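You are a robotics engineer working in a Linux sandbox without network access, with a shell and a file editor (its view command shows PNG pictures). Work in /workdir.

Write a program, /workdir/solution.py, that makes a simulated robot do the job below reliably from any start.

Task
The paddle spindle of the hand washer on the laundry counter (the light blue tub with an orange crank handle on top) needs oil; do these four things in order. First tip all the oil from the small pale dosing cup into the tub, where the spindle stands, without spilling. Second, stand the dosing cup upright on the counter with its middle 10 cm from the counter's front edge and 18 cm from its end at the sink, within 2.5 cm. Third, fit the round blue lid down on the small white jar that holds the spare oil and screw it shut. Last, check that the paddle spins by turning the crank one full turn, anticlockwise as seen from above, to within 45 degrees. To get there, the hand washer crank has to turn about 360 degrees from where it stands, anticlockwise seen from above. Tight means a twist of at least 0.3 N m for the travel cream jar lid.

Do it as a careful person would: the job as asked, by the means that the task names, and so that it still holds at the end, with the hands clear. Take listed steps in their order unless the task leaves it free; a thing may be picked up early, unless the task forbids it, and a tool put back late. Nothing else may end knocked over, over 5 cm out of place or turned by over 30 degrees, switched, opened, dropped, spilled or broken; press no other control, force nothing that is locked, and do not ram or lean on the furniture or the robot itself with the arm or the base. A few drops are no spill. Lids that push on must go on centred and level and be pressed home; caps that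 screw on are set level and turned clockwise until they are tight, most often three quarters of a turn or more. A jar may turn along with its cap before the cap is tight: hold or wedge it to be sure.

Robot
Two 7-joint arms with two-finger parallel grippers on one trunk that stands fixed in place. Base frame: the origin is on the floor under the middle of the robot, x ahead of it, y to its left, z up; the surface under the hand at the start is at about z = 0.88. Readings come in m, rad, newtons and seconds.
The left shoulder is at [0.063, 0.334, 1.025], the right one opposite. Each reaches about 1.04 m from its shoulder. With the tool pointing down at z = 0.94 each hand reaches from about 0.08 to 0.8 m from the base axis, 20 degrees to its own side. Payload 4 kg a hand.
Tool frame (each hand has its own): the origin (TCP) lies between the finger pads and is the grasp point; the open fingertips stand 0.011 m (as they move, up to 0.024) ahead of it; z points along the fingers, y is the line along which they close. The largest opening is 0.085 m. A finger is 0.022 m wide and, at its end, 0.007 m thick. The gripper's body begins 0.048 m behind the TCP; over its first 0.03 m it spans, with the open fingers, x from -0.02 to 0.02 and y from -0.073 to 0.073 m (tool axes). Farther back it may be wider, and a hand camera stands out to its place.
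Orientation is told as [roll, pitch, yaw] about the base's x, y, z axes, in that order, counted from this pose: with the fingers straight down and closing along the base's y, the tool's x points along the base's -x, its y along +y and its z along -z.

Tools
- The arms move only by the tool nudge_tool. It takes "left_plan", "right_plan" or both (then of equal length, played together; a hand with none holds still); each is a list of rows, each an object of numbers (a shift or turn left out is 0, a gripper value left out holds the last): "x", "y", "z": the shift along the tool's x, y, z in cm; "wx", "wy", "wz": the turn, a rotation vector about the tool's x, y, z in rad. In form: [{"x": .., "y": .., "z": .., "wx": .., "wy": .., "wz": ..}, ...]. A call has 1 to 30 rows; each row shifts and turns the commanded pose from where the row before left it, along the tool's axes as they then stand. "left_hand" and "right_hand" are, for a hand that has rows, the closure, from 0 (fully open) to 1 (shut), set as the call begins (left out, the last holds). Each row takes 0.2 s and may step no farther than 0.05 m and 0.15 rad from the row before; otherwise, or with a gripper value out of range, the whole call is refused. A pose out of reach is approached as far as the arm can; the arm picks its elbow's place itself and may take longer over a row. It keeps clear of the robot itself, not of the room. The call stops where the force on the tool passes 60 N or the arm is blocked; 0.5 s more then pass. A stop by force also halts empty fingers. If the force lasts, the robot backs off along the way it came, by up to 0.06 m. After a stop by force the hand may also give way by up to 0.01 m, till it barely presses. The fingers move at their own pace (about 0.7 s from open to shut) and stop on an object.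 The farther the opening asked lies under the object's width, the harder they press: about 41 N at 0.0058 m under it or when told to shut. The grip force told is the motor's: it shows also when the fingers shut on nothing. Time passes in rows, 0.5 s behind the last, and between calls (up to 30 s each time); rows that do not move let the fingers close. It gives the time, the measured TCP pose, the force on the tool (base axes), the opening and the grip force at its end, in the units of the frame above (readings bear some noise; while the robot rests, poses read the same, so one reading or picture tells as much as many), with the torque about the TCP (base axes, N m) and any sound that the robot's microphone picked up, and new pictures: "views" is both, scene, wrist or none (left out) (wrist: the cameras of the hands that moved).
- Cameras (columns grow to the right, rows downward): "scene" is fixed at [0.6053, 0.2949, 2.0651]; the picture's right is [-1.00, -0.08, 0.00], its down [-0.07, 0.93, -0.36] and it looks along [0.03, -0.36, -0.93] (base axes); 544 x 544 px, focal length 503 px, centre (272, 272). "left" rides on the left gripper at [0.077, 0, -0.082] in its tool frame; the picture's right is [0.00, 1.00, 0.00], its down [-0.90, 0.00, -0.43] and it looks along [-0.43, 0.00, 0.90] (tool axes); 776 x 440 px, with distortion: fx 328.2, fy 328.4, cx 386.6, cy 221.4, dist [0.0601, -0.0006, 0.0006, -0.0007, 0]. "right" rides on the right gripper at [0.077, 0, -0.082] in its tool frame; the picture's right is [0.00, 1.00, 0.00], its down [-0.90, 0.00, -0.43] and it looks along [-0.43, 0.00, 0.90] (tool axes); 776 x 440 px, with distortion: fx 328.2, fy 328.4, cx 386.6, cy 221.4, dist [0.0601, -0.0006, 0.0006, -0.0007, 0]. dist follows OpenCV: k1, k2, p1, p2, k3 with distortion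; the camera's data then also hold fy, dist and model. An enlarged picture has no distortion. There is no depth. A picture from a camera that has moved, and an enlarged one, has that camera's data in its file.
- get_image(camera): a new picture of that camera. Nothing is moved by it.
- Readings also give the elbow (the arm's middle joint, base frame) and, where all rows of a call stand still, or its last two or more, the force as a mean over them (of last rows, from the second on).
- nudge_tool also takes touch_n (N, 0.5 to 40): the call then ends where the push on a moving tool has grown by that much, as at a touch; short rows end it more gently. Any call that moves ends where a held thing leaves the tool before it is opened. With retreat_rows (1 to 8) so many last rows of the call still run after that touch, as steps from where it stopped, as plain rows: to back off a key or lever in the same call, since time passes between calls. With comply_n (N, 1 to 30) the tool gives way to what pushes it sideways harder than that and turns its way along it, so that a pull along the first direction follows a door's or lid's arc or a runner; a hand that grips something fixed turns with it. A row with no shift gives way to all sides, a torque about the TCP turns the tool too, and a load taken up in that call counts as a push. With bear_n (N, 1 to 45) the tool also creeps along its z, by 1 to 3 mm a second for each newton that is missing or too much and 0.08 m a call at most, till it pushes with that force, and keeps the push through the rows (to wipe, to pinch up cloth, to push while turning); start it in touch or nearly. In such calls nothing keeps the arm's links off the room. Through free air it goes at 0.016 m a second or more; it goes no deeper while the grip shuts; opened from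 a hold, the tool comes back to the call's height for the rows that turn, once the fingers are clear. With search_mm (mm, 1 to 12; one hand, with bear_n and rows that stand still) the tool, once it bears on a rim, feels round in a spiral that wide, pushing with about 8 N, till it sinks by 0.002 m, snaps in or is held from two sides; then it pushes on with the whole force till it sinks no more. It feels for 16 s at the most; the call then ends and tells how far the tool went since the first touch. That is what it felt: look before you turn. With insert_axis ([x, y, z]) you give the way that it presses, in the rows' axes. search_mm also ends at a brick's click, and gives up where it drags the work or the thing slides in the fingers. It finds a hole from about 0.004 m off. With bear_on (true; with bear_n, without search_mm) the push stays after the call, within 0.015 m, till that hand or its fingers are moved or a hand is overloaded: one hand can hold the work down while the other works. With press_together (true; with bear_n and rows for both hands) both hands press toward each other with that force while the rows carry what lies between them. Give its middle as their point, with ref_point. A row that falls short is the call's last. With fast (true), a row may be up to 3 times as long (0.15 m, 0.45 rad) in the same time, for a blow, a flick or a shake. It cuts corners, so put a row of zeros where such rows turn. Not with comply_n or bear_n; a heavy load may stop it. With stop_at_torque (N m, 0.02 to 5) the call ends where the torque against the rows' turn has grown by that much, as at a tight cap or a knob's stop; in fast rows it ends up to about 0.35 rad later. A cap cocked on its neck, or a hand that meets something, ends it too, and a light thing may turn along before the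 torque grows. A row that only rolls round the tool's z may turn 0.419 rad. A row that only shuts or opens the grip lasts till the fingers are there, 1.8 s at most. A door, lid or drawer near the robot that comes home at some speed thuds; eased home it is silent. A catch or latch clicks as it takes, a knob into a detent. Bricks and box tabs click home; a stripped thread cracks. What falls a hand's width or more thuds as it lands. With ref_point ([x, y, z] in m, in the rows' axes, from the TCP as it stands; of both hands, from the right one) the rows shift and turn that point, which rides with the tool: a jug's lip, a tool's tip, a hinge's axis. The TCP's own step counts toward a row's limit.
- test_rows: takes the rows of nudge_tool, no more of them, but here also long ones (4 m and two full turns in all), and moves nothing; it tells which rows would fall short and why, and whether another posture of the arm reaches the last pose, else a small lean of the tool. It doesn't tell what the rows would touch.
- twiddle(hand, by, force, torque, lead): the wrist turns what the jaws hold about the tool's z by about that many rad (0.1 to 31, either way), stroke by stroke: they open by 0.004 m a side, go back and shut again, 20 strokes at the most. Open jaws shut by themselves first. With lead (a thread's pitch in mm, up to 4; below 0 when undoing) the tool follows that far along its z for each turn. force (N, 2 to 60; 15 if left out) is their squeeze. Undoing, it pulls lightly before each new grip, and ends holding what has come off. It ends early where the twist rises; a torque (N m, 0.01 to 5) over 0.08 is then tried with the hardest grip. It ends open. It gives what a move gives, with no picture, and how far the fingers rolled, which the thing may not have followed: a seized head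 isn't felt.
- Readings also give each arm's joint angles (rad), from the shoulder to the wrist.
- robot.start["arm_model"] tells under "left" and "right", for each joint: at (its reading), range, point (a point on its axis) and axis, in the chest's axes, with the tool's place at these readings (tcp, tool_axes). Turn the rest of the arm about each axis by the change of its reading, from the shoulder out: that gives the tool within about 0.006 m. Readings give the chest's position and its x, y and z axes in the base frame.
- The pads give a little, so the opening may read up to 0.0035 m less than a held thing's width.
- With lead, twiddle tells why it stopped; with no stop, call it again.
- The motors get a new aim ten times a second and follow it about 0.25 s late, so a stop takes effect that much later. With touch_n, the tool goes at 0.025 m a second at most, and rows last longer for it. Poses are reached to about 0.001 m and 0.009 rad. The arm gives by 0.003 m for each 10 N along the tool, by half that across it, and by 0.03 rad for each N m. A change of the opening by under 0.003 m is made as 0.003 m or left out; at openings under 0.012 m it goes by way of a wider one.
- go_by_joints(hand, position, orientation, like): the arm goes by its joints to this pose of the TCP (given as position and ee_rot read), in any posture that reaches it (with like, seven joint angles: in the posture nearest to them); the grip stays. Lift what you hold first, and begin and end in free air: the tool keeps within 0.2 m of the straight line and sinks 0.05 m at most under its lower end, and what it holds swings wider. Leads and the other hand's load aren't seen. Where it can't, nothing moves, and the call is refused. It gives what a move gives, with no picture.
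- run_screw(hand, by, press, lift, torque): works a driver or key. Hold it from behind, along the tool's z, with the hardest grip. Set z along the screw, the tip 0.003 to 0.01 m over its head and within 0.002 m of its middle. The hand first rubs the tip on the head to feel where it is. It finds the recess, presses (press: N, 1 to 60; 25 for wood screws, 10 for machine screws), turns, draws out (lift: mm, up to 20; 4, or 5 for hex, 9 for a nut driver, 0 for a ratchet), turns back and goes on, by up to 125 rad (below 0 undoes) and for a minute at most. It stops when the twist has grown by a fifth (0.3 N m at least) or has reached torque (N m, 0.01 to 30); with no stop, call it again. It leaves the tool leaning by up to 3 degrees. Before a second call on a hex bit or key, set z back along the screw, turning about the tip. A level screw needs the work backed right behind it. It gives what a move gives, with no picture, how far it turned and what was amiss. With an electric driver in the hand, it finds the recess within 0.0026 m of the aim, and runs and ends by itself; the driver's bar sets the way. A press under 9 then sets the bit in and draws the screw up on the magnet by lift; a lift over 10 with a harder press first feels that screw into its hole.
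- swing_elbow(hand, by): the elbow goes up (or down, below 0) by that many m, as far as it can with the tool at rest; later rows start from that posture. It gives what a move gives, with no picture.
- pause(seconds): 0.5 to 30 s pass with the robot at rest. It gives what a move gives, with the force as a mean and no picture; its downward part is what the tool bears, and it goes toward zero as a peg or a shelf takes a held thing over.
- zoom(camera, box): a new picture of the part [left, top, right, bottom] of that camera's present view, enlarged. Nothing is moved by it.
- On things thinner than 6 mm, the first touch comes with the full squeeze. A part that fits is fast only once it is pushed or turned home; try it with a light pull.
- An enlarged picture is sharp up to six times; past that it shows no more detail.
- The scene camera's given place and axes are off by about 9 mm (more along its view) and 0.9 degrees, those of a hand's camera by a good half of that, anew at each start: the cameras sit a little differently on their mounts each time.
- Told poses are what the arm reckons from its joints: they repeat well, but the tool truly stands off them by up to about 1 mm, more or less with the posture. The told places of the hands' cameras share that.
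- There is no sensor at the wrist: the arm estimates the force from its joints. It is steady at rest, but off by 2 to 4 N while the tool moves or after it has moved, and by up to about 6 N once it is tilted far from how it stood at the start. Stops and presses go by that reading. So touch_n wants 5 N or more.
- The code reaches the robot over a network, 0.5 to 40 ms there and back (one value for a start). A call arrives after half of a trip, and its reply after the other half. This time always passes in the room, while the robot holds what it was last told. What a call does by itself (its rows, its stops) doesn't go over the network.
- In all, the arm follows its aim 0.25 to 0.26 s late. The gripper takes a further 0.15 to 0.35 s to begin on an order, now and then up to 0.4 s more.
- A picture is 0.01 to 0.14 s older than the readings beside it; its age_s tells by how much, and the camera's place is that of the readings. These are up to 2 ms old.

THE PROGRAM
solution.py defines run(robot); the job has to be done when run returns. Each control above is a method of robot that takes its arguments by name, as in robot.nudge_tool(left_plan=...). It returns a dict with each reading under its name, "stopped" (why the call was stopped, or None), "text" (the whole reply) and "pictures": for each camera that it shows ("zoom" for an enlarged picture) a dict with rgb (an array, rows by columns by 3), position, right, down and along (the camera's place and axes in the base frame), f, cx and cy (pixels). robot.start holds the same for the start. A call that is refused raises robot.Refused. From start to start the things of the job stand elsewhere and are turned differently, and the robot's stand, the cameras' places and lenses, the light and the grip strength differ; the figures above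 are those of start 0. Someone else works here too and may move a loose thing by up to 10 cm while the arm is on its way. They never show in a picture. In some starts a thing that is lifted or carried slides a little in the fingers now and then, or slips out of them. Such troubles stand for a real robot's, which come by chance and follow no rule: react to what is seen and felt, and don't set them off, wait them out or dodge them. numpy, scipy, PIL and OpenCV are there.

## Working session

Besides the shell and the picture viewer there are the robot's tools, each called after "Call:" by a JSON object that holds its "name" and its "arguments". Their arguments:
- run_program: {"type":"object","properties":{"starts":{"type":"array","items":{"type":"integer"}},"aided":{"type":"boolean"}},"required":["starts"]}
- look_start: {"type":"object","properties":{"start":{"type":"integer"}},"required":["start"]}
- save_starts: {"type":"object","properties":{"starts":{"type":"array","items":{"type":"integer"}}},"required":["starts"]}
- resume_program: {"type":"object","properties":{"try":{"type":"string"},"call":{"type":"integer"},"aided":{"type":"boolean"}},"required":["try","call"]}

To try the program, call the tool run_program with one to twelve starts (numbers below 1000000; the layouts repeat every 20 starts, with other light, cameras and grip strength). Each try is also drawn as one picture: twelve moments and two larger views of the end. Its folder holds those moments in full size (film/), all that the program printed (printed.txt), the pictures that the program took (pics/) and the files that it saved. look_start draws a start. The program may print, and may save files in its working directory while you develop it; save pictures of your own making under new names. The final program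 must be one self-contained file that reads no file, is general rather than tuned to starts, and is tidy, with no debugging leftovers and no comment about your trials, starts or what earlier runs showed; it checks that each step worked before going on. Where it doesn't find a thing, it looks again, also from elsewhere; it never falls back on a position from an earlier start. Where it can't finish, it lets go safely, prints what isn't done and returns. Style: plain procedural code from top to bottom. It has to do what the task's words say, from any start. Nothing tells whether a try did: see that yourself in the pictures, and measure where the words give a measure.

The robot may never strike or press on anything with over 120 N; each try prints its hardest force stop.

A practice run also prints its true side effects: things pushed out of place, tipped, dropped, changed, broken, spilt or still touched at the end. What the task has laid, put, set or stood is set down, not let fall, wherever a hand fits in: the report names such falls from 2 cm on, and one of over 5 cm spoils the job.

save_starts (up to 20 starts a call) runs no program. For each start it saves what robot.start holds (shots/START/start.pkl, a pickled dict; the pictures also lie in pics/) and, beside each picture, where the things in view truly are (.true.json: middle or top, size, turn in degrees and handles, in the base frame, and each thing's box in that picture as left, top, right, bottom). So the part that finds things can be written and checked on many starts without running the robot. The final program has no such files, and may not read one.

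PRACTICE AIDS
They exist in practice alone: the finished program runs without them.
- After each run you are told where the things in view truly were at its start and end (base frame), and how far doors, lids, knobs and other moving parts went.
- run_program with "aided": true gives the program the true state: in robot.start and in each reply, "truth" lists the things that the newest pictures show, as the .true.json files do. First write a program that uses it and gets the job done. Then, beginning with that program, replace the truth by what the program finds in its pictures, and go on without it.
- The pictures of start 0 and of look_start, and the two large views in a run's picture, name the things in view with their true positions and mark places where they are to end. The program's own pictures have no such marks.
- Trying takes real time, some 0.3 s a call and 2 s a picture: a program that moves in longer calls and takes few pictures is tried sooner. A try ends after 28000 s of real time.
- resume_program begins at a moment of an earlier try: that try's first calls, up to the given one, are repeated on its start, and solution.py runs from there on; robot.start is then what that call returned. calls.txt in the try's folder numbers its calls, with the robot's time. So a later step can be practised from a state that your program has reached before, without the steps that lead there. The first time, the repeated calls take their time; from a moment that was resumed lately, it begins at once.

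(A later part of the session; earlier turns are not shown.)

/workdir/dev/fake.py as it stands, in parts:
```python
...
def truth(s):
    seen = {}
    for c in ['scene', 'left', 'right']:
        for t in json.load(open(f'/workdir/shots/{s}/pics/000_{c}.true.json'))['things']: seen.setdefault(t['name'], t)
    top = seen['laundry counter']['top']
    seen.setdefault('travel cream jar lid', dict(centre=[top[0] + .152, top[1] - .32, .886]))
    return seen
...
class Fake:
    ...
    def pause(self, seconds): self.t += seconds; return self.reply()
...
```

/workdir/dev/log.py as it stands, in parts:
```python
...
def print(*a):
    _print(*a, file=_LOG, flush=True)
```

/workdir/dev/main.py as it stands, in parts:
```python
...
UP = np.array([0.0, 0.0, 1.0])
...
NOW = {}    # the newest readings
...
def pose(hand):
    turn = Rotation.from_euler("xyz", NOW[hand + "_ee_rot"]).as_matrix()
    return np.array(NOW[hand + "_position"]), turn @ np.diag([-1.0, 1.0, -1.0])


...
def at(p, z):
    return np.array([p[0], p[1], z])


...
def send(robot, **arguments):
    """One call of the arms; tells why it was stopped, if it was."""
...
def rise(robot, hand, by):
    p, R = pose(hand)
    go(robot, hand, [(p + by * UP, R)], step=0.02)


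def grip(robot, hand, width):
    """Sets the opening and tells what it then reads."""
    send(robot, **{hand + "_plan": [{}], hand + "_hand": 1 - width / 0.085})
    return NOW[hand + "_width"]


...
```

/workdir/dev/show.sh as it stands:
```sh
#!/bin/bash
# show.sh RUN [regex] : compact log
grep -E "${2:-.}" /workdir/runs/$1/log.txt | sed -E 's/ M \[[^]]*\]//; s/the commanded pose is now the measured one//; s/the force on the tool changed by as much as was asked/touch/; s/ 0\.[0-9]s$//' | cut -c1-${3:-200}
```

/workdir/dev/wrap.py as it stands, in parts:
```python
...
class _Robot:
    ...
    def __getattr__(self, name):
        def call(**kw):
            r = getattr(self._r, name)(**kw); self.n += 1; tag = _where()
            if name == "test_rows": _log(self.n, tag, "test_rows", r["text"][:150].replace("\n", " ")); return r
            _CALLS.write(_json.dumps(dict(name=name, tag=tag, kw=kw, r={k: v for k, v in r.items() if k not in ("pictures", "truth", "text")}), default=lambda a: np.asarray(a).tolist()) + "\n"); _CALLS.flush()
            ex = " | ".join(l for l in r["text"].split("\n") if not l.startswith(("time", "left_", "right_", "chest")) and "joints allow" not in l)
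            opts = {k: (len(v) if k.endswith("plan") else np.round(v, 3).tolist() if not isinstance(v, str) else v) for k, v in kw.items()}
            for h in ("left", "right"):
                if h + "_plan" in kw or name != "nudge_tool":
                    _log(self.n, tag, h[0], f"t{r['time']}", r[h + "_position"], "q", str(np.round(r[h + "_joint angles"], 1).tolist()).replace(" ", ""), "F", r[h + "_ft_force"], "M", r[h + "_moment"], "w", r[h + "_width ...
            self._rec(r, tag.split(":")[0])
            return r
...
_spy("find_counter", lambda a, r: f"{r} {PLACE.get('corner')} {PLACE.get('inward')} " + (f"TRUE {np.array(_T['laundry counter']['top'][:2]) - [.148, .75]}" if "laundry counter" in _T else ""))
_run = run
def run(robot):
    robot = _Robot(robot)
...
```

```bash
cd /workdir/dev; cat > jaw.py <<'E'
import json, sys, glob
for d in sorted(glob.glob('/workdir/runs/' + sys.argv[1])):
    out = []; last = None
    for l in open(d + '/truth.jsonl'):
        r = json.loads(l); T = {t['name']: t for t in r['truth'] or []}
        j, c = T.get('travel cream jar'), T.get('travel cream jar lid')
        if j and r['tag'] in ('start_lid', 'tighten_lid'): out.append(f"{r['tag'][:5]} jar {j['yaw']:.0f} lid {c['yaw']:.0f} z{c['centre'][2]:.4f}" if c else '')
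    print(d[-11:], ' | '.join(out))
E
python jaw.py '02[134]*'; ./show.sh 024_start36 'start_lid|tighten|held_lid|jar' 230 | sed -E 's/ q \[[^]]*\]//' | tail -42;  grep -E 'start_lid|tighten_lid' ../runs/024_start36/log.txt | grep -E 'torque|bear' | sed -E 's/.* F (.*) w .*/\1/'
```

```text
021_start13 start jar 26 lid 124 z0.9630
021_start14 start jar -114 lid 95 z0.9640 | start jar -118 lid -129 z0.9250 | tight jar -141 lid 157 z0.9240
021_start18 
/021_start3 start jar -123 lid 104 z0.9640 | start jar -125 lid -119 z0.9250 | tight jar -128 lid -171 z0.9240
023_start38 start jar 40 lid 114 z0.9630 | start jar 36 lid -109 z0.9250 | tight jar 34 lid -161 z0.9240
024_start26 start jar 85 lid 77 z0.9630 | start jar 80 lid -147 z0.9250 | tight jar 76 lid 158 z0.9240
024_start31 start jar 89 lid 109 z0.9640 | start jar 87 lid -115 z0.9250 | tight jar 86 lid -165 z0.9240
024_start33 start jar 26 lid 123 z0.9640 | start jar 23 lid -100 z0.9250 | tight jar 20 lid -153 z0.9240
024_start36 start jar 21 lid 121 z0.9650 | start jar 18 lid -101 z0.9250 | tight jar -3 lid -172 z0.9240
024_start39 start jar 135 lid 103 z0.9650 | start jar 131 lid -120 z0.9250 | tight jar 129 lid -172 z0.9240
  > find_ring jar [0.348 0.314 0.927] ERR [ 2. -1.]
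   MOVED travel cream jar lid [0.531, 0.01, 0.886] -> [0.53, 0.01, 0.907] 0
52 start_lid:672 l t114.4 [0.3795, 0.2633, 0.981] F [0.6, -0.3, 0.8] w 0.0568 22.8 {left: 15} 
   MOVED travel cream jar lid [0.53, 0.01, 0.907] -> [0.379, 0.263, 0.965] 0
53 start_lid:673 l t115.1 [0.3797, 0.263, 0.9809] F [0.5, -0.2, 1.0] w 0.0568 22.8 {left: 1, views: wrist} 
  > find_ring jar [0.346 0.316 0.927] ERR [0. 1.]
  > fit_ring jar [0.3459 0.3166 0.927 ] r 0.0260 fit 0.88 ERR [-0.1  1.6]
  > held_lid [ 0.0001 -0.0002 -0.0108]
54 start_lid:683 l t117.0 [0.3455, 0.3174, 0.9556] F [1.6, 0.4, 1.6] w 0.0568 22.8 {left: 6} 
   MOVED travel cream jar lid [0.379, 0.262, 0.965] -> [0.345, 0.317, 0.94] 0
55 start_lid:684 l t120.8 [0.346, 0.317, 0.943] F [0.5, -0.4, 1.7] w 0.0568 22.4 {left: 20, touch_n: 6} stopped in row 17 (left hand): touch; the commanded pose now lies on the row's line, as far 
   MOVED travel cream jar lid [0.345, 0.317, 0.94] -> [0.346, 0.316, 0.927] 0
56 start_lid:686 l t122.2 [0.3464, 0.3169, 0.9429] F [-3.3, 0.3, 18.8] w 0.0568 23.2 {left: 4, bear_n: 20} 
57 start_lid:688 l t125.3 [0.3476, 0.3161, 0.9419] F [-2.0, 0.3, 20.6] w 0.0568 22.5 {left: 13, bear_n: 20, stop_at_torque: 0.6, ref_point: [-0.0, -0.0, 0.011]} 
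58 start_lid:688 l t128.4 [0.3478, 0.3156, 0.9409] F [-0.4, 0.2, 19.5] w 0.0568 22.3 {left: 13, bear_n: 20, stop_at_torque: 0.6, ref_point: [-0.0, -0.0, 0.011]} 
59 start_lid:688 l t131.5 [0.3475, 0.3155, 0.9401] F [0.3, 0.0, 20.0] w 0.0568 22.5 {left: 13, bear_n: 20, stop_at_torque: 0.6, ref_point: [-0.0, -0.0, 0.011]} 
60 start_lid:690 l t133.1 [0.3475, 0.3153, 0.9402] F [1.8, -0.5, 1.1] w 0.0804 0.0 {left: 1, left_hand: 0.059} 
61 start_lid:691 l t134.2 [0.3453, 0.3163, 0.9924] F [0.5, 1.3, 0.5] w 0.0804 0.1 {left: 3} 
62 start_lid:691 l t134.9 [0.348, 0.3148, 1.0] F [1.3, 0.1, -0.4] w 0.0804 0.1 {left: 1} 
63 start_lid:693 l t137.1 [0.3171, 0.3447, 1.0201] F [1.5, -0.3, 0.1] w 0.0804 0.0 {left: 8} 
64 start_lid:694 l t137.8 [0.3173, 0.3445, 1.02] F [1.4, -0.3, 0.2] w 0.0804 0.1 {left: 1, views: wrist} 
65 tighten_lid:711 l t142.2 [0.379, 0.3981, 1.0407] F [0.0, 0.0, 1.0] w 0.0804 0.1 {left: 19} 
68 tighten_lid:713 r t157.4 [0.3464, 0.31, 0.9543] F [3.5, 2.1, -1.1] w 0.0851 0.1 {right: 24} 
69 tighten_lid:714 r t159.2 [0.344, 0.308, 0.9015] F [2.4, 1.6, 1.6] w 0.0851 0.0 {right: 6} 
70 tighten_lid:715 r t161.0 [0.344, 0.3079, 0.9013] F [3.4, 1.4, 1.2] w 0.0557 23.1 {right: 1, right_hand: 1.0} 
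71 tighten_lid:717 l t163.5 [0.348, 0.3248, 0.941] F [1.6, 0.5, 1.7] w 0.0804 0.1 {left: 10} 
72 tighten_lid:720 l t165.4 [0.3473, 0.3246, 0.9415] F [0.3, 1.5, 2.0] w 0.058 22.6 {left: 1, left_hand: 1.0} 
73 tighten_lid:722 l t174.3 [0.3563, 0.3206, 0.9414] F [-1.0, -1.4, 3.2] w 0.058 22.8 {left: 30, stop_at_torque: 0.8} 
74 tighten_lid:723 l t175.4 [0.3564, 0.3206, 0.9413] F [0.7, 0.3, 1.0] w 0.0749 0.0 {left: 1, left_hand: 0.118} 
75 tighten_lid:726 l t178.1 [0.3475, 0.3258, 0.9408] F [1.0, -0.1, 2.3] w 0.0749 0.0 {left: 11} 
76 tighten_lid:720 l t179.9 [0.3476, 0.325, 0.9408] F [-0.8, -1.0, 2.3] w 0.0568 22.9 {left: 1, left_hand: 1.0} 
77 tighten_lid:722 l t182.9 [0.3494, 0.3242, 0.9405] F [1.2, 0.5, 1.0] w 0.0568 22.7 {left: 30, stop_at_torque: 0.8} stopped in row 7 (left hand): the torque grew by the amount asked; 
78 tighten_lid:723 l t184.2 [0.3494, 0.3242, 0.9405] F [1.0, 0.7, 1.0] w 0.0752 0.1 {left: 1, left_hand: 0.118} 
79 tighten_lid:727 l t185.2 [0.3494, 0.3242, 0.9405] F [1.0, 0.7, 0.9] w 0.0804 0.0 {left: 1, left_hand: 0.059} 
80 tighten_lid:729 l t186.7 [0.3792, 0.3982, 1.041] F [0.5, 0.2, 1.4] w 0.0804 0.1 {left: 5} 
81 tighten_lid:730 l t190.0 [0.5009, 0.42, 1.1602] F [0.8, -0.3, -0.1] w 0.0804 0.2 {left: 14} 
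82 tighten_lid:731 r t191.1 [0.3446, 0.3077, 0.9027] F [2.1, 1.9, 1.1] w 0.0851 0.2 {right: 1, right_hand: 0.0} 
83 tighten_lid:732 r t192.7 [0.3447, 0.3072, 1.0033] F [2.5, 0.6, 1.4] w 0.0851 0.0 {right: 5} 
84 tighten_lid:735 r t193.4 [0.3445, 0.3075, 1.0033] F [2.7, 1.2, 1.2] w 0.0851 0.1 {right: 1, views: wrist} 
[-3.3, 0.3, 18.8] M [0.09, 0.31, -0.1]
[-2.0, 0.3, 20.6] M [0.25, 0.25, 0.1]
[-0.4, 0.2, 19.5] M [-0.11, 0.1, -0.03]
[0.3, 0.0, 20.0] M [-0.16, 0.35, 0.07]
[-1.0, -1.4, 3.2] M [-0.19, 0.05, 0.15]
[1.2, 0.5, 1.0] M [0.05, 0.24, -0.26]
```

```bash
cd /workdir/dev; cat > x1.py <<'E'

def experiment(robot):
    NOW.update(robot.start)
    grasp, R = pose("left"); jar = at(grasp + 0.018 * R[:, 2], 0)
    def say(tag):
        T = {t["name"]: t for t in robot.get_image(camera="left")["truth"]}
        print(tag, "L", NOW["left_moment"], "R", NOW["right_moment"], NOW["right_width"], [T[n]["yaw"] for n in ("travel cream jar", "travel cream jar lid") if n in T], NOW["stopped"], [l for l in NOW["text"].split("\n") if "sound" in l or "heard" in l])
    say(0); last = 0
    for a in (24, 36, 40, 43, 46, 49, 52, 55, 60, 66):
        send(robot, left_plan=[dict(zip(("wx", "wy", "wz"), (R.T @ UP * -np.radians(a - last) / 6).tolist()))] * 6, ref_point=[0, 0, 0.018]); last = a; say(a)
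E
cat main.py x1.py wrap.py > ../solution.py
```

```text
(no output)
```

Call:
{"name": "resume_program", "arguments": {"try": "024_start36", "call": 72, "aided": true}}

```text
start 36: the program ran to its end; ended at 165 s after 1 calls; force stops 0; side effects: travel pot is still touched; travel pot/cap is still touched; picture: runs/025_start36/film.png
truly, at the start (base frame, m): dosing cup middle [0.261, -0.15, 0.908], turned -37.0 degrees; hand washer middle [0.577, -0.286, 0.98], turned 71.0 degrees; laundry counter top [0.378, 0.33, 0.88], turned -90.0 degrees; travel cream jar middle [0.346, 0.315, 0.903], turned 21.0 degrees; hand washer crank middle [0.602, -0.295, 1.028], turned to -0.0 degrees (shut 0.0, open 360.0); blue sock middle [0.378, 0.035, 0.883], its own corners [[0.427, 0.111, 0.883], [0.369, 0.134, 0.883], [0.3, -0.032, 0.883], [0.356, -0.079, 0.883]], 100% lying open; scouring sponge middle [0.35, -0.37, 0.896]; travel cream jar lid middle [0.53, 0.01, 0.886], turned 90.0 degrees; red sock middle [0.486, 0.254, 0.883], its own corners [[0.507, 0.342, 0.883], [0.444, 0.344, 0.883], [0.436, 0.165, 0.883], [0.505, 0.139, 0.883]], 100% lying open; laundry soap bar middle [0.61, 0.12, 0.893], turned 90.0 degrees
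truly, at the end (base frame, m): dosing cup middle [0.329, -0.239, 0.908], turned -35.0 degrees; hand washer middle [0.577, -0.286, 0.98], turned 71.0 degrees; laundry counter top [0.378, 0.33, 0.88], turned -90.0 degrees; travel cream jar middle [0.348, 0.315, 0.904], turned 17.0 degrees; hand washer crank middle [0.602, -0.295, 1.028], turned to 0.0 degrees (shut 0.0, open 360.0); travel cream jar lid middle [0.348, 0.315, 0.925], turned -102.0 degrees; red sock middle [0.486, 0.254, 0.883], its own corners [[0.507, 0.342, 0.883], [0.444, 0.344, 0.883], [0.436, 0.165, 0.883], [0.505, 0.139, 0.883]], 100% lying open; green flannel middle [0.387, 0.503, 0.883], its own corners [[0.524, 0.361, 0.886], [0.531, 0.621, 0.888], [0.267, 0.635, 0.883], [0.259, 0.375, 0.883]], 100% lying open; blue sock middle [0.378, 0.035, 0.883], its own corners [[0.427, 0.111, 0.883], [0.369, 0.134, 0.883], [0.3, -0.032, 0.883], [0.356, -0.079, 0.883]], 100% lying open; canvas shoe middle [0.65, 0.43, 0.943], turned 98.0 degrees; laundry soap bar middle [0.61, 0.12, 0.893], turned 90.0 degrees; scrubbing brush middle [0.73, 0.117, 0.922], turned 95.0 degrees
truly, parts that move: hand washer crank turns from 0 (shut) to 360 (open) degrees: -0 at the start, -0 to -0 on the way, 0 at the end; tap spout turns from 0 (shut) to 60 (open) degrees: 0 at the start, 0 to 0 on the way, 0 at the end; right laundry counter door turns from 0 (shut) to 100 (open) degrees: 0 at the start, 0 to 0 on the way, 0 at the end; top middle laundry counter drawer slides from 0 (shut) to 380 (open) mm: 0 at the start, 0 to 0 on the way, 0 at the end
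CRASH KeyError: 'time'
```

```bash
cd /workdir/dev; python - <<'E'
s=open('wrap.py').read()
s=s.replace('''            if name == "test_rows":''','''            if name in ("get_image", "zoom"): return r
            if name == "test_rows":''')
s=s.replace('''_run = run
''','''def _truth(robot, cam="scene"):
    return {t["name"]: t for t in robot.get_image(camera=cam)["truth"]}
_run = run
''')
open('wrap.py','w').write(s)
E
cat main.py x1.py wrap.py > ../solution.py
```

```text
(no output)
```

Call:
{"name": "resume_program", "arguments": {"try": "024_start36", "call": 72, "aided": true}}

```text
start 36: the program ran to its end; ended at 183 s after 21 calls; force stops 0; side effects: travel pot is still touched; travel pot/cap is still touched; picture: runs/026_start36/film.png
truly, at the start (base frame, m): dosing cup middle [0.261, -0.15, 0.908], turned -37.0 degrees; hand washer middle [0.577, -0.286, 0.98], turned 71.0 degrees; laundry counter top [0.378, 0.33, 0.88], turned -90.0 degrees; travel cream jar middle [0.346, 0.315, 0.903], turned 21.0 degrees; hand washer crank middle [0.602, -0.295, 1.028], turned to -0.0 degrees (shut 0.0, open 360.0); blue sock middle [0.378, 0.035, 0.883], its own corners [[0.427, 0.111, 0.883], [0.369, 0.134, 0.883], [0.3, -0.032, 0.883], [0.356, -0.079, 0.883]], 100% lying open; scouring sponge middle [0.35, -0.37, 0.896]; travel cream jar lid middle [0.53, 0.01, 0.886], turned 90.0 degrees; red sock middle [0.486, 0.254, 0.883], its own corners [[0.507, 0.342, 0.883], [0.444, 0.344, 0.883], [0.436, 0.165, 0.883], [0.505, 0.139, 0.883]], 100% lying open; laundry soap bar middle [0.61, 0.12, 0.893], turned 90.0 degrees
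truly, at the end (base frame, m): dosing cup middle [0.329, -0.239, 0.908], turned -35.0 degrees; hand washer middle [0.577, -0.286, 0.98], turned 71.0 degrees; laundry counter top [0.378, 0.33, 0.88], turned -90.0 degrees; travel cream jar middle [0.348, 0.315, 0.904], turned 2.0 degrees; hand washer crank middle [0.602, -0.295, 1.028], turned to 0.0 degrees (shut 0.0, open 360.0); travel cream jar lid middle [0.348, 0.315, 0.925], turned -167.0 degrees; red sock middle [0.486, 0.254, 0.883], its own corners [[0.507, 0.342, 0.883], [0.444, 0.344, 0.883], [0.436, 0.165, 0.883], [0.505, 0.139, 0.883]], 100% lying open; green flannel middle [0.387, 0.503, 0.883], its own corners [[0.524, 0.361, 0.886], [0.531, 0.621, 0.888], [0.267, 0.635, 0.883], [0.259, 0.375, 0.883]], 100% lying open; blue sock middle [0.378, 0.035, 0.883], its own corners [[0.427, 0.111, 0.883], [0.369, 0.134, 0.883], [0.3, -0.032, 0.883], [0.356, -0.079, 0.883]], 100% lying open; canvas shoe middle [0.65, 0.43, 0.943], turned 98.0 degrees; laundry soap bar middle [0.61, 0.12, 0.893], turned 90.0 degrees; scrubbing brush middle [0.73, 0.117, 0.922], turned 95.0 degrees
truly, parts that move: hand washer crank turns from 0 (shut) to 360 (open) degrees: -0 at the start, -0 to -0 on the way, 0 at the end
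0 L [-0.04, 0.32, -0.27] R [0.0, 0.52, 0.34] 0.0557 [17.0, -102.0] None []
24 L [0.08, 0.27, -0.26] R [-0.05, 0.7, 0.13] 0.0557 [17.0, -126.0] None []
36 L [-0.2, 0.17, 0.17] R [-0.24, 0.53, -0.07] 0.0557 [17.0, -137.0] None []
40 L [-0.04, -0.03, 0.34] R [-0.15, 0.68, 0.01] 0.0557 [17.0, -141.0] None []
43 L [0.09, -0.05, 0.53] R [-0.08, 0.63, 0.12] 0.0557 [16.0, -144.0] None []
46 L [-0.05, 0.09, 0.45] R [-0.05, 0.74, -0.13] 0.0557 [16.0, -147.0] None []
49 L [-0.05, 0.12, 0.34] R [-0.1, 0.75, -0.12] 0.0557 [16.0, -150.0] None []
52 L [-0.16, 0.19, 0.37] R [-0.03, 0.67, -0.09] 0.0557 [14.0, -153.0] None []
55 L [-0.13, 0.23, 0.36] R [0.02, 0.47, -0.23] 0.0553 [11.0, -156.0] None []
60 L [-0.17, 0.04, -0.03] R [0.27, 0.58, 0.09] 0.0543 [8.0, -161.0] None []
66 L [0.13, 0.0, 0.18] R [-0.25, 0.57, 0.06] 0.0528 [2.0, -167.0] None []
```

```bash
cd /workdir/dev; for r in ../runs/02[134]*; do echo $r $(grep -E 'tighten_lid.* r .*right_hand: 1.0' $r/log.txt | sed -E 's/^([0-9]+).* w ([0-9. ]+) .*/call \1 \2/'); done; cat > x1.py <<'E'

def experiment(robot):
    NOW.update(robot.start)
    grasp, R = pose("left")
    def mz():
        r = robot.pause(seconds=1); return np.array([r["left_moment"][2], r["right_moment"][2]])
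    last = 0
    for a in (12, 24, 32, 38, 43, 47, 51, 55, 60, 66, 72):
        send(robot, left_plan=[dict(zip(("wx", "wy", "wz"), (R.T @ UP * -np.radians(a - last) / 6).tolist()))] * 6, ref_point=[0, 0, 0.018]); last = a
        m0 = mz(); T = _truth(robot, "left"); grip(robot, "left", 0.07); m1 = mz(); T1 = _truth(robot, "left"); grip(robot, "left", 0)
        y = lambda T: (T["travel cream jar lid"]["yaw"] - T["travel cream jar"]["yaw"]) % 360 - 360
        print(a, m0, m1, "diff", m0 - m1, "jar", T["travel cream jar"]["yaw"], "rel", y(T), y(T1), NOW["right_width"])
E
cat main.py x1.py wrap.py > ../solution.py
```

```text
../runs/021_start13
../runs/021_start14 call 61 0.0561 19.5
../runs/021_start18
../runs/021_start3 call 60 0.0549 42.0
../runs/023_start38 call 70 0.0536 41.7
../runs/024_start26 call 70 0.055 43.8
../runs/024_start31 call 70 0.0524 35.1
../runs/024_start33 call 70 0.0555 31.3
../runs/024_start36 call 70 0.0557 23.1
../runs/024_start39 call 70 0.0547 25.3
```

Call:
{"name": "resume_program", "arguments": {"try": "024_start36", "call": 72, "aided": true}}

```text
start 36: the program ran to its end; ended at 251 s after 77 calls; force stops 0; side effects: travel pot is still touched; travel pot/cap is still touched; picture: runs/027_start36/film.png
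truly, at the start (base frame, m): dosing cup middle [0.261, -0.15, 0.908], turned -37.0 degrees; hand washer middle [0.577, -0.286, 0.98], turned 71.0 degrees; laundry counter top [0.378, 0.33, 0.88], turned -90.0 degrees; travel cream jar middle [0.346, 0.315, 0.903], turned 21.0 degrees; hand washer crank middle [0.602, -0.295, 1.028], turned to -0.0 degrees (shut 0.0, open 360.0); blue sock middle [0.378, 0.035, 0.883], its own corners [[0.427, 0.111, 0.883], [0.369, 0.134, 0.883], [0.3, -0.032, 0.883], [0.356, -0.079, 0.883]], 100% lying open; scouring sponge middle [0.35, -0.37, 0.896]; travel cream jar lid middle [0.53, 0.01, 0.886], turned 90.0 degrees; red sock middle [0.486, 0.254, 0.883], its own corners [[0.507, 0.342, 0.883], [0.444, 0.344, 0.883], [0.436, 0.165, 0.883], [0.505, 0.139, 0.883]], 100% lying open; laundry soap bar middle [0.61, 0.12, 0.893], turned 90.0 degrees
truly, at the end (base frame, m): dosing cup middle [0.329, -0.239, 0.908], turned -35.0 degrees; hand washer middle [0.577, -0.286, 0.98], turned 71.0 degrees; laundry counter top [0.378, 0.33, 0.88], turned -90.0 degrees; travel cream jar middle [0.346, 0.311, 0.904], turned 3.0 degrees; hand washer crank middle [0.602, -0.295, 1.028], turned to 0.0 degrees (shut 0.0, open 360.0); travel cream jar lid middle [0.346, 0.312, 0.925], turned -159.0 degrees; red sock middle [0.486, 0.254, 0.883], its own corners [[0.507, 0.342, 0.883], [0.444, 0.344, 0.883], [0.436, 0.165, 0.883], [0.505, 0.139, 0.883]], 100% lying open; green flannel middle [0.387, 0.503, 0.883], its own corners [[0.524, 0.361, 0.886], [0.531, 0.621, 0.888], [0.267, 0.635, 0.883], [0.259, 0.375, 0.883]], 100% lying open; blue sock middle [0.378, 0.035, 0.883], its own corners [[0.427, 0.111, 0.883], [0.369, 0.134, 0.883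], [0.3, -0.032, 0.883], [0.356, -0.079, 0.883]], 100% lying open; canvas shoe middle [0.65, 0.43, 0.943], turned 98.0 degrees; laundry soap bar middle [0.61, 0.12, 0.893], turned 90.0 degrees; scrubbing brush middle [0.73, 0.117, 0.922], turned 95.0 degrees
truly, parts that move: hand washer crank turns from 0 (shut) to 360 (open) degrees: -0 at the start, -0 to -0 on the way, 0 at the end
12 [-0.28  0.27] [-0.28  0.36] diff [ 0.   -0.09] jar 17.0 rel -131.0 -131.0 0.0557
24 [-0.07  0.17] [-0.07  0.15] diff [0.   0.02] jar 17.0 rel -142.0 -142.0 0.0557
32 [0.1 0. ] [-0.14  0.41] diff [ 0.24 -0.41] jar 17.0 rel -150.0 -149.0 0.0557
38 [ 0.25 -0.12] [-0.13  0.2 ] diff [ 0.38 -0.32] jar 16.0 rel -154.0 -154.0 0.0557
43 [ 0.3  -0.13] [-0.15  0.03] diff [ 0.45 -0.16] jar 16.0 rel -157.0 -157.0 0.0557
47 [ 0.41 -0.34] [-0.09  0.11] diff [ 0.5  -0.45] jar 17.0 rel -160.0 -159.0 0.0557
51 [ 0.38 -0.16] [-0.06  0.22] diff [ 0.44 -0.38] jar 16.0 rel -162.0 -162.0 0.0557
55 [ 0.21 -0.09] [-0.09  0.38] diff [ 0.3  -0.47] jar 15.0 rel -162.0 -161.0 0.0557
60 [ 0.45 -0.12] [0.   0.31] diff [ 0.45 -0.43] jar 12.0 rel -162.0 -162.0 0.0553
66 [0.3  0.14] [-0.09  0.3 ] diff [ 0.39 -0.16] jar 8.0 rel -163.0 -162.0 0.0543
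72 [0.18 0.13] [-0.18  0.17] diff [ 0.36 -0.04] jar 3.0 rel -162.0 -162.0 0.0528
```

```bash
cd /workdir/dev; cat > x1.py <<'E'

def experiment(robot):
    NOW.update(robot.start)
    grasp, R = pose("left")
    def mz():
        r = robot.pause(seconds=1); return np.array([r["left_moment"][2], r["right_moment"][2]])
    y = lambda T: (T["travel cream jar lid"]["yaw"] - T["travel cream jar"]["yaw"]) % 360 - 360
    w = lambda a, n: send(robot, left_plan=[dict(zip(("wx", "wy", "wz"), (R.T @ UP * -np.radians(a) / n).tolist()))] * n, ref_point=[0, 0, 0.018])
    print(y(_truth(robot, "left")))
    for k in range(4):
        w(40, 20); txt = [l for l in NOW["text"].split("\n") if not l.startswith(("time", "left_", "right_", "chest"))]
        m0 = mz(); T = _truth(robot, "left"); grip(robot, "left", 0.075); m1 = mz(); w(-40, 8); grip(robot, "left", 0)
        print(k, "diff", m0 - m1, "jar", T["travel cream jar"]["yaw"], "rel", y(T), NOW["right_width"], txt)
    grip(robot, "left", 0.08); grip(robot, "right", 0.085); rise(robot, "left", .06)
E
cat main.py x1.py wrap.py > ../solution.py
```

```text
(no output)
```

Call:
{"name": "resume_program", "arguments": {"try": "024_start26", "call": 72, "aided": true}}

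```text
start 26: the program ran to its end; ended at 233 s after 32 calls; force stops 0; side effects: none; picture: runs/028_start26/film.png
truly, at the start (base frame, m): dosing cup middle [0.368, -0.151, 0.908], turned -80.0 degrees; hand washer middle [0.705, -0.257, 0.98], turned -180.0 degrees; laundry counter top [0.478, 0.38, 0.88], turned -90.0 degrees; travel cream jar middle [0.353, 0.098, 0.903], turned 85.0 degrees; hand washer crank middle [0.705, -0.23, 1.028], turned to -0.0 degrees (shut 0.0, open 360.0); blue sock middle [0.478, 0.085, 0.883], its own corners [[0.528, 0.161, 0.883], [0.469, 0.184, 0.883], [0.4, 0.018, 0.883], [0.456, -0.029, 0.883]], 100% lying open; scouring sponge middle [0.45, -0.32, 0.896]
truly, at the end (base frame, m): dosing cup middle [0.429, -0.192, 0.908], turned -73.0 degrees; hand washer middle [0.705, -0.257, 0.98], turned -180.0 degrees; laundry counter top [0.478, 0.38, 0.88], turned -90.0 degrees; travel cream jar middle [0.353, 0.091, 0.903], turned 61.0 degrees; hand washer crank middle [0.705, -0.23, 1.028], turned to 0.0 degrees (shut 0.0, open 360.0); travel cream jar lid middle [0.353, 0.091, 0.924], turned 143.0 degrees; blue sock middle [0.478, 0.085, 0.883], its own corners [[0.528, 0.161, 0.883], [0.469, 0.184, 0.883], [0.4, 0.018, 0.883], [0.456, -0.029, 0.883]], 100% lying open; red sock middle [0.586, 0.304, 0.883], its own corners [[0.607, 0.392, 0.883], [0.544, 0.394, 0.883], [0.536, 0.214, 0.883], [0.605, 0.189, 0.883]], 100% lying open; laundry soap bar middle [0.71, 0.17, 0.893], turned 90.0 degrees; top middle laundry counter drawer middle [0.497, 0.38, 0.671], slid to 0.0 (shut 0.0, open 0.38); scouring sponge middle [0.45, -0.32, 0.896]
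truly, parts that move: hand washer crank turns from 0 (shut) to 360 (open) degrees: -0 at the start, -0 to -0 on the way, 0 at the end; right laundry counter door turns from 0 (shut) to 100 (open) degrees: 0 at the start, 0 to 0 on the way, 0 at the end; top middle laundry counter drawer slides from 0 (shut) to 380 (open) mm: 0 at the start, 0 to 0 on the way, 0 at the end
-228.0
0 diff [ 0.39 -0.08] jar 77.0 rel -266.0 0.055 ["left joints allow a turn about the tool's z of: [5.236, -3.142]"]
1 diff [ 1.87 -1.44] jar 58.0 rel -279.0 0.0518 ["left joints allow a turn about the tool's z of: [5.236, -3.142]"]
2 diff [ 0.75 -0.62] jar 60.0 rel -279.0 0.0518 ["left joints allow a turn about the tool's z of: [5.236, -3.142]"]
3 diff [-0.19  0.29] jar 61.0 rel -279.0 0.0518 ["left joints allow a turn about the tool's z of: [5.411, -2.967]"]
```

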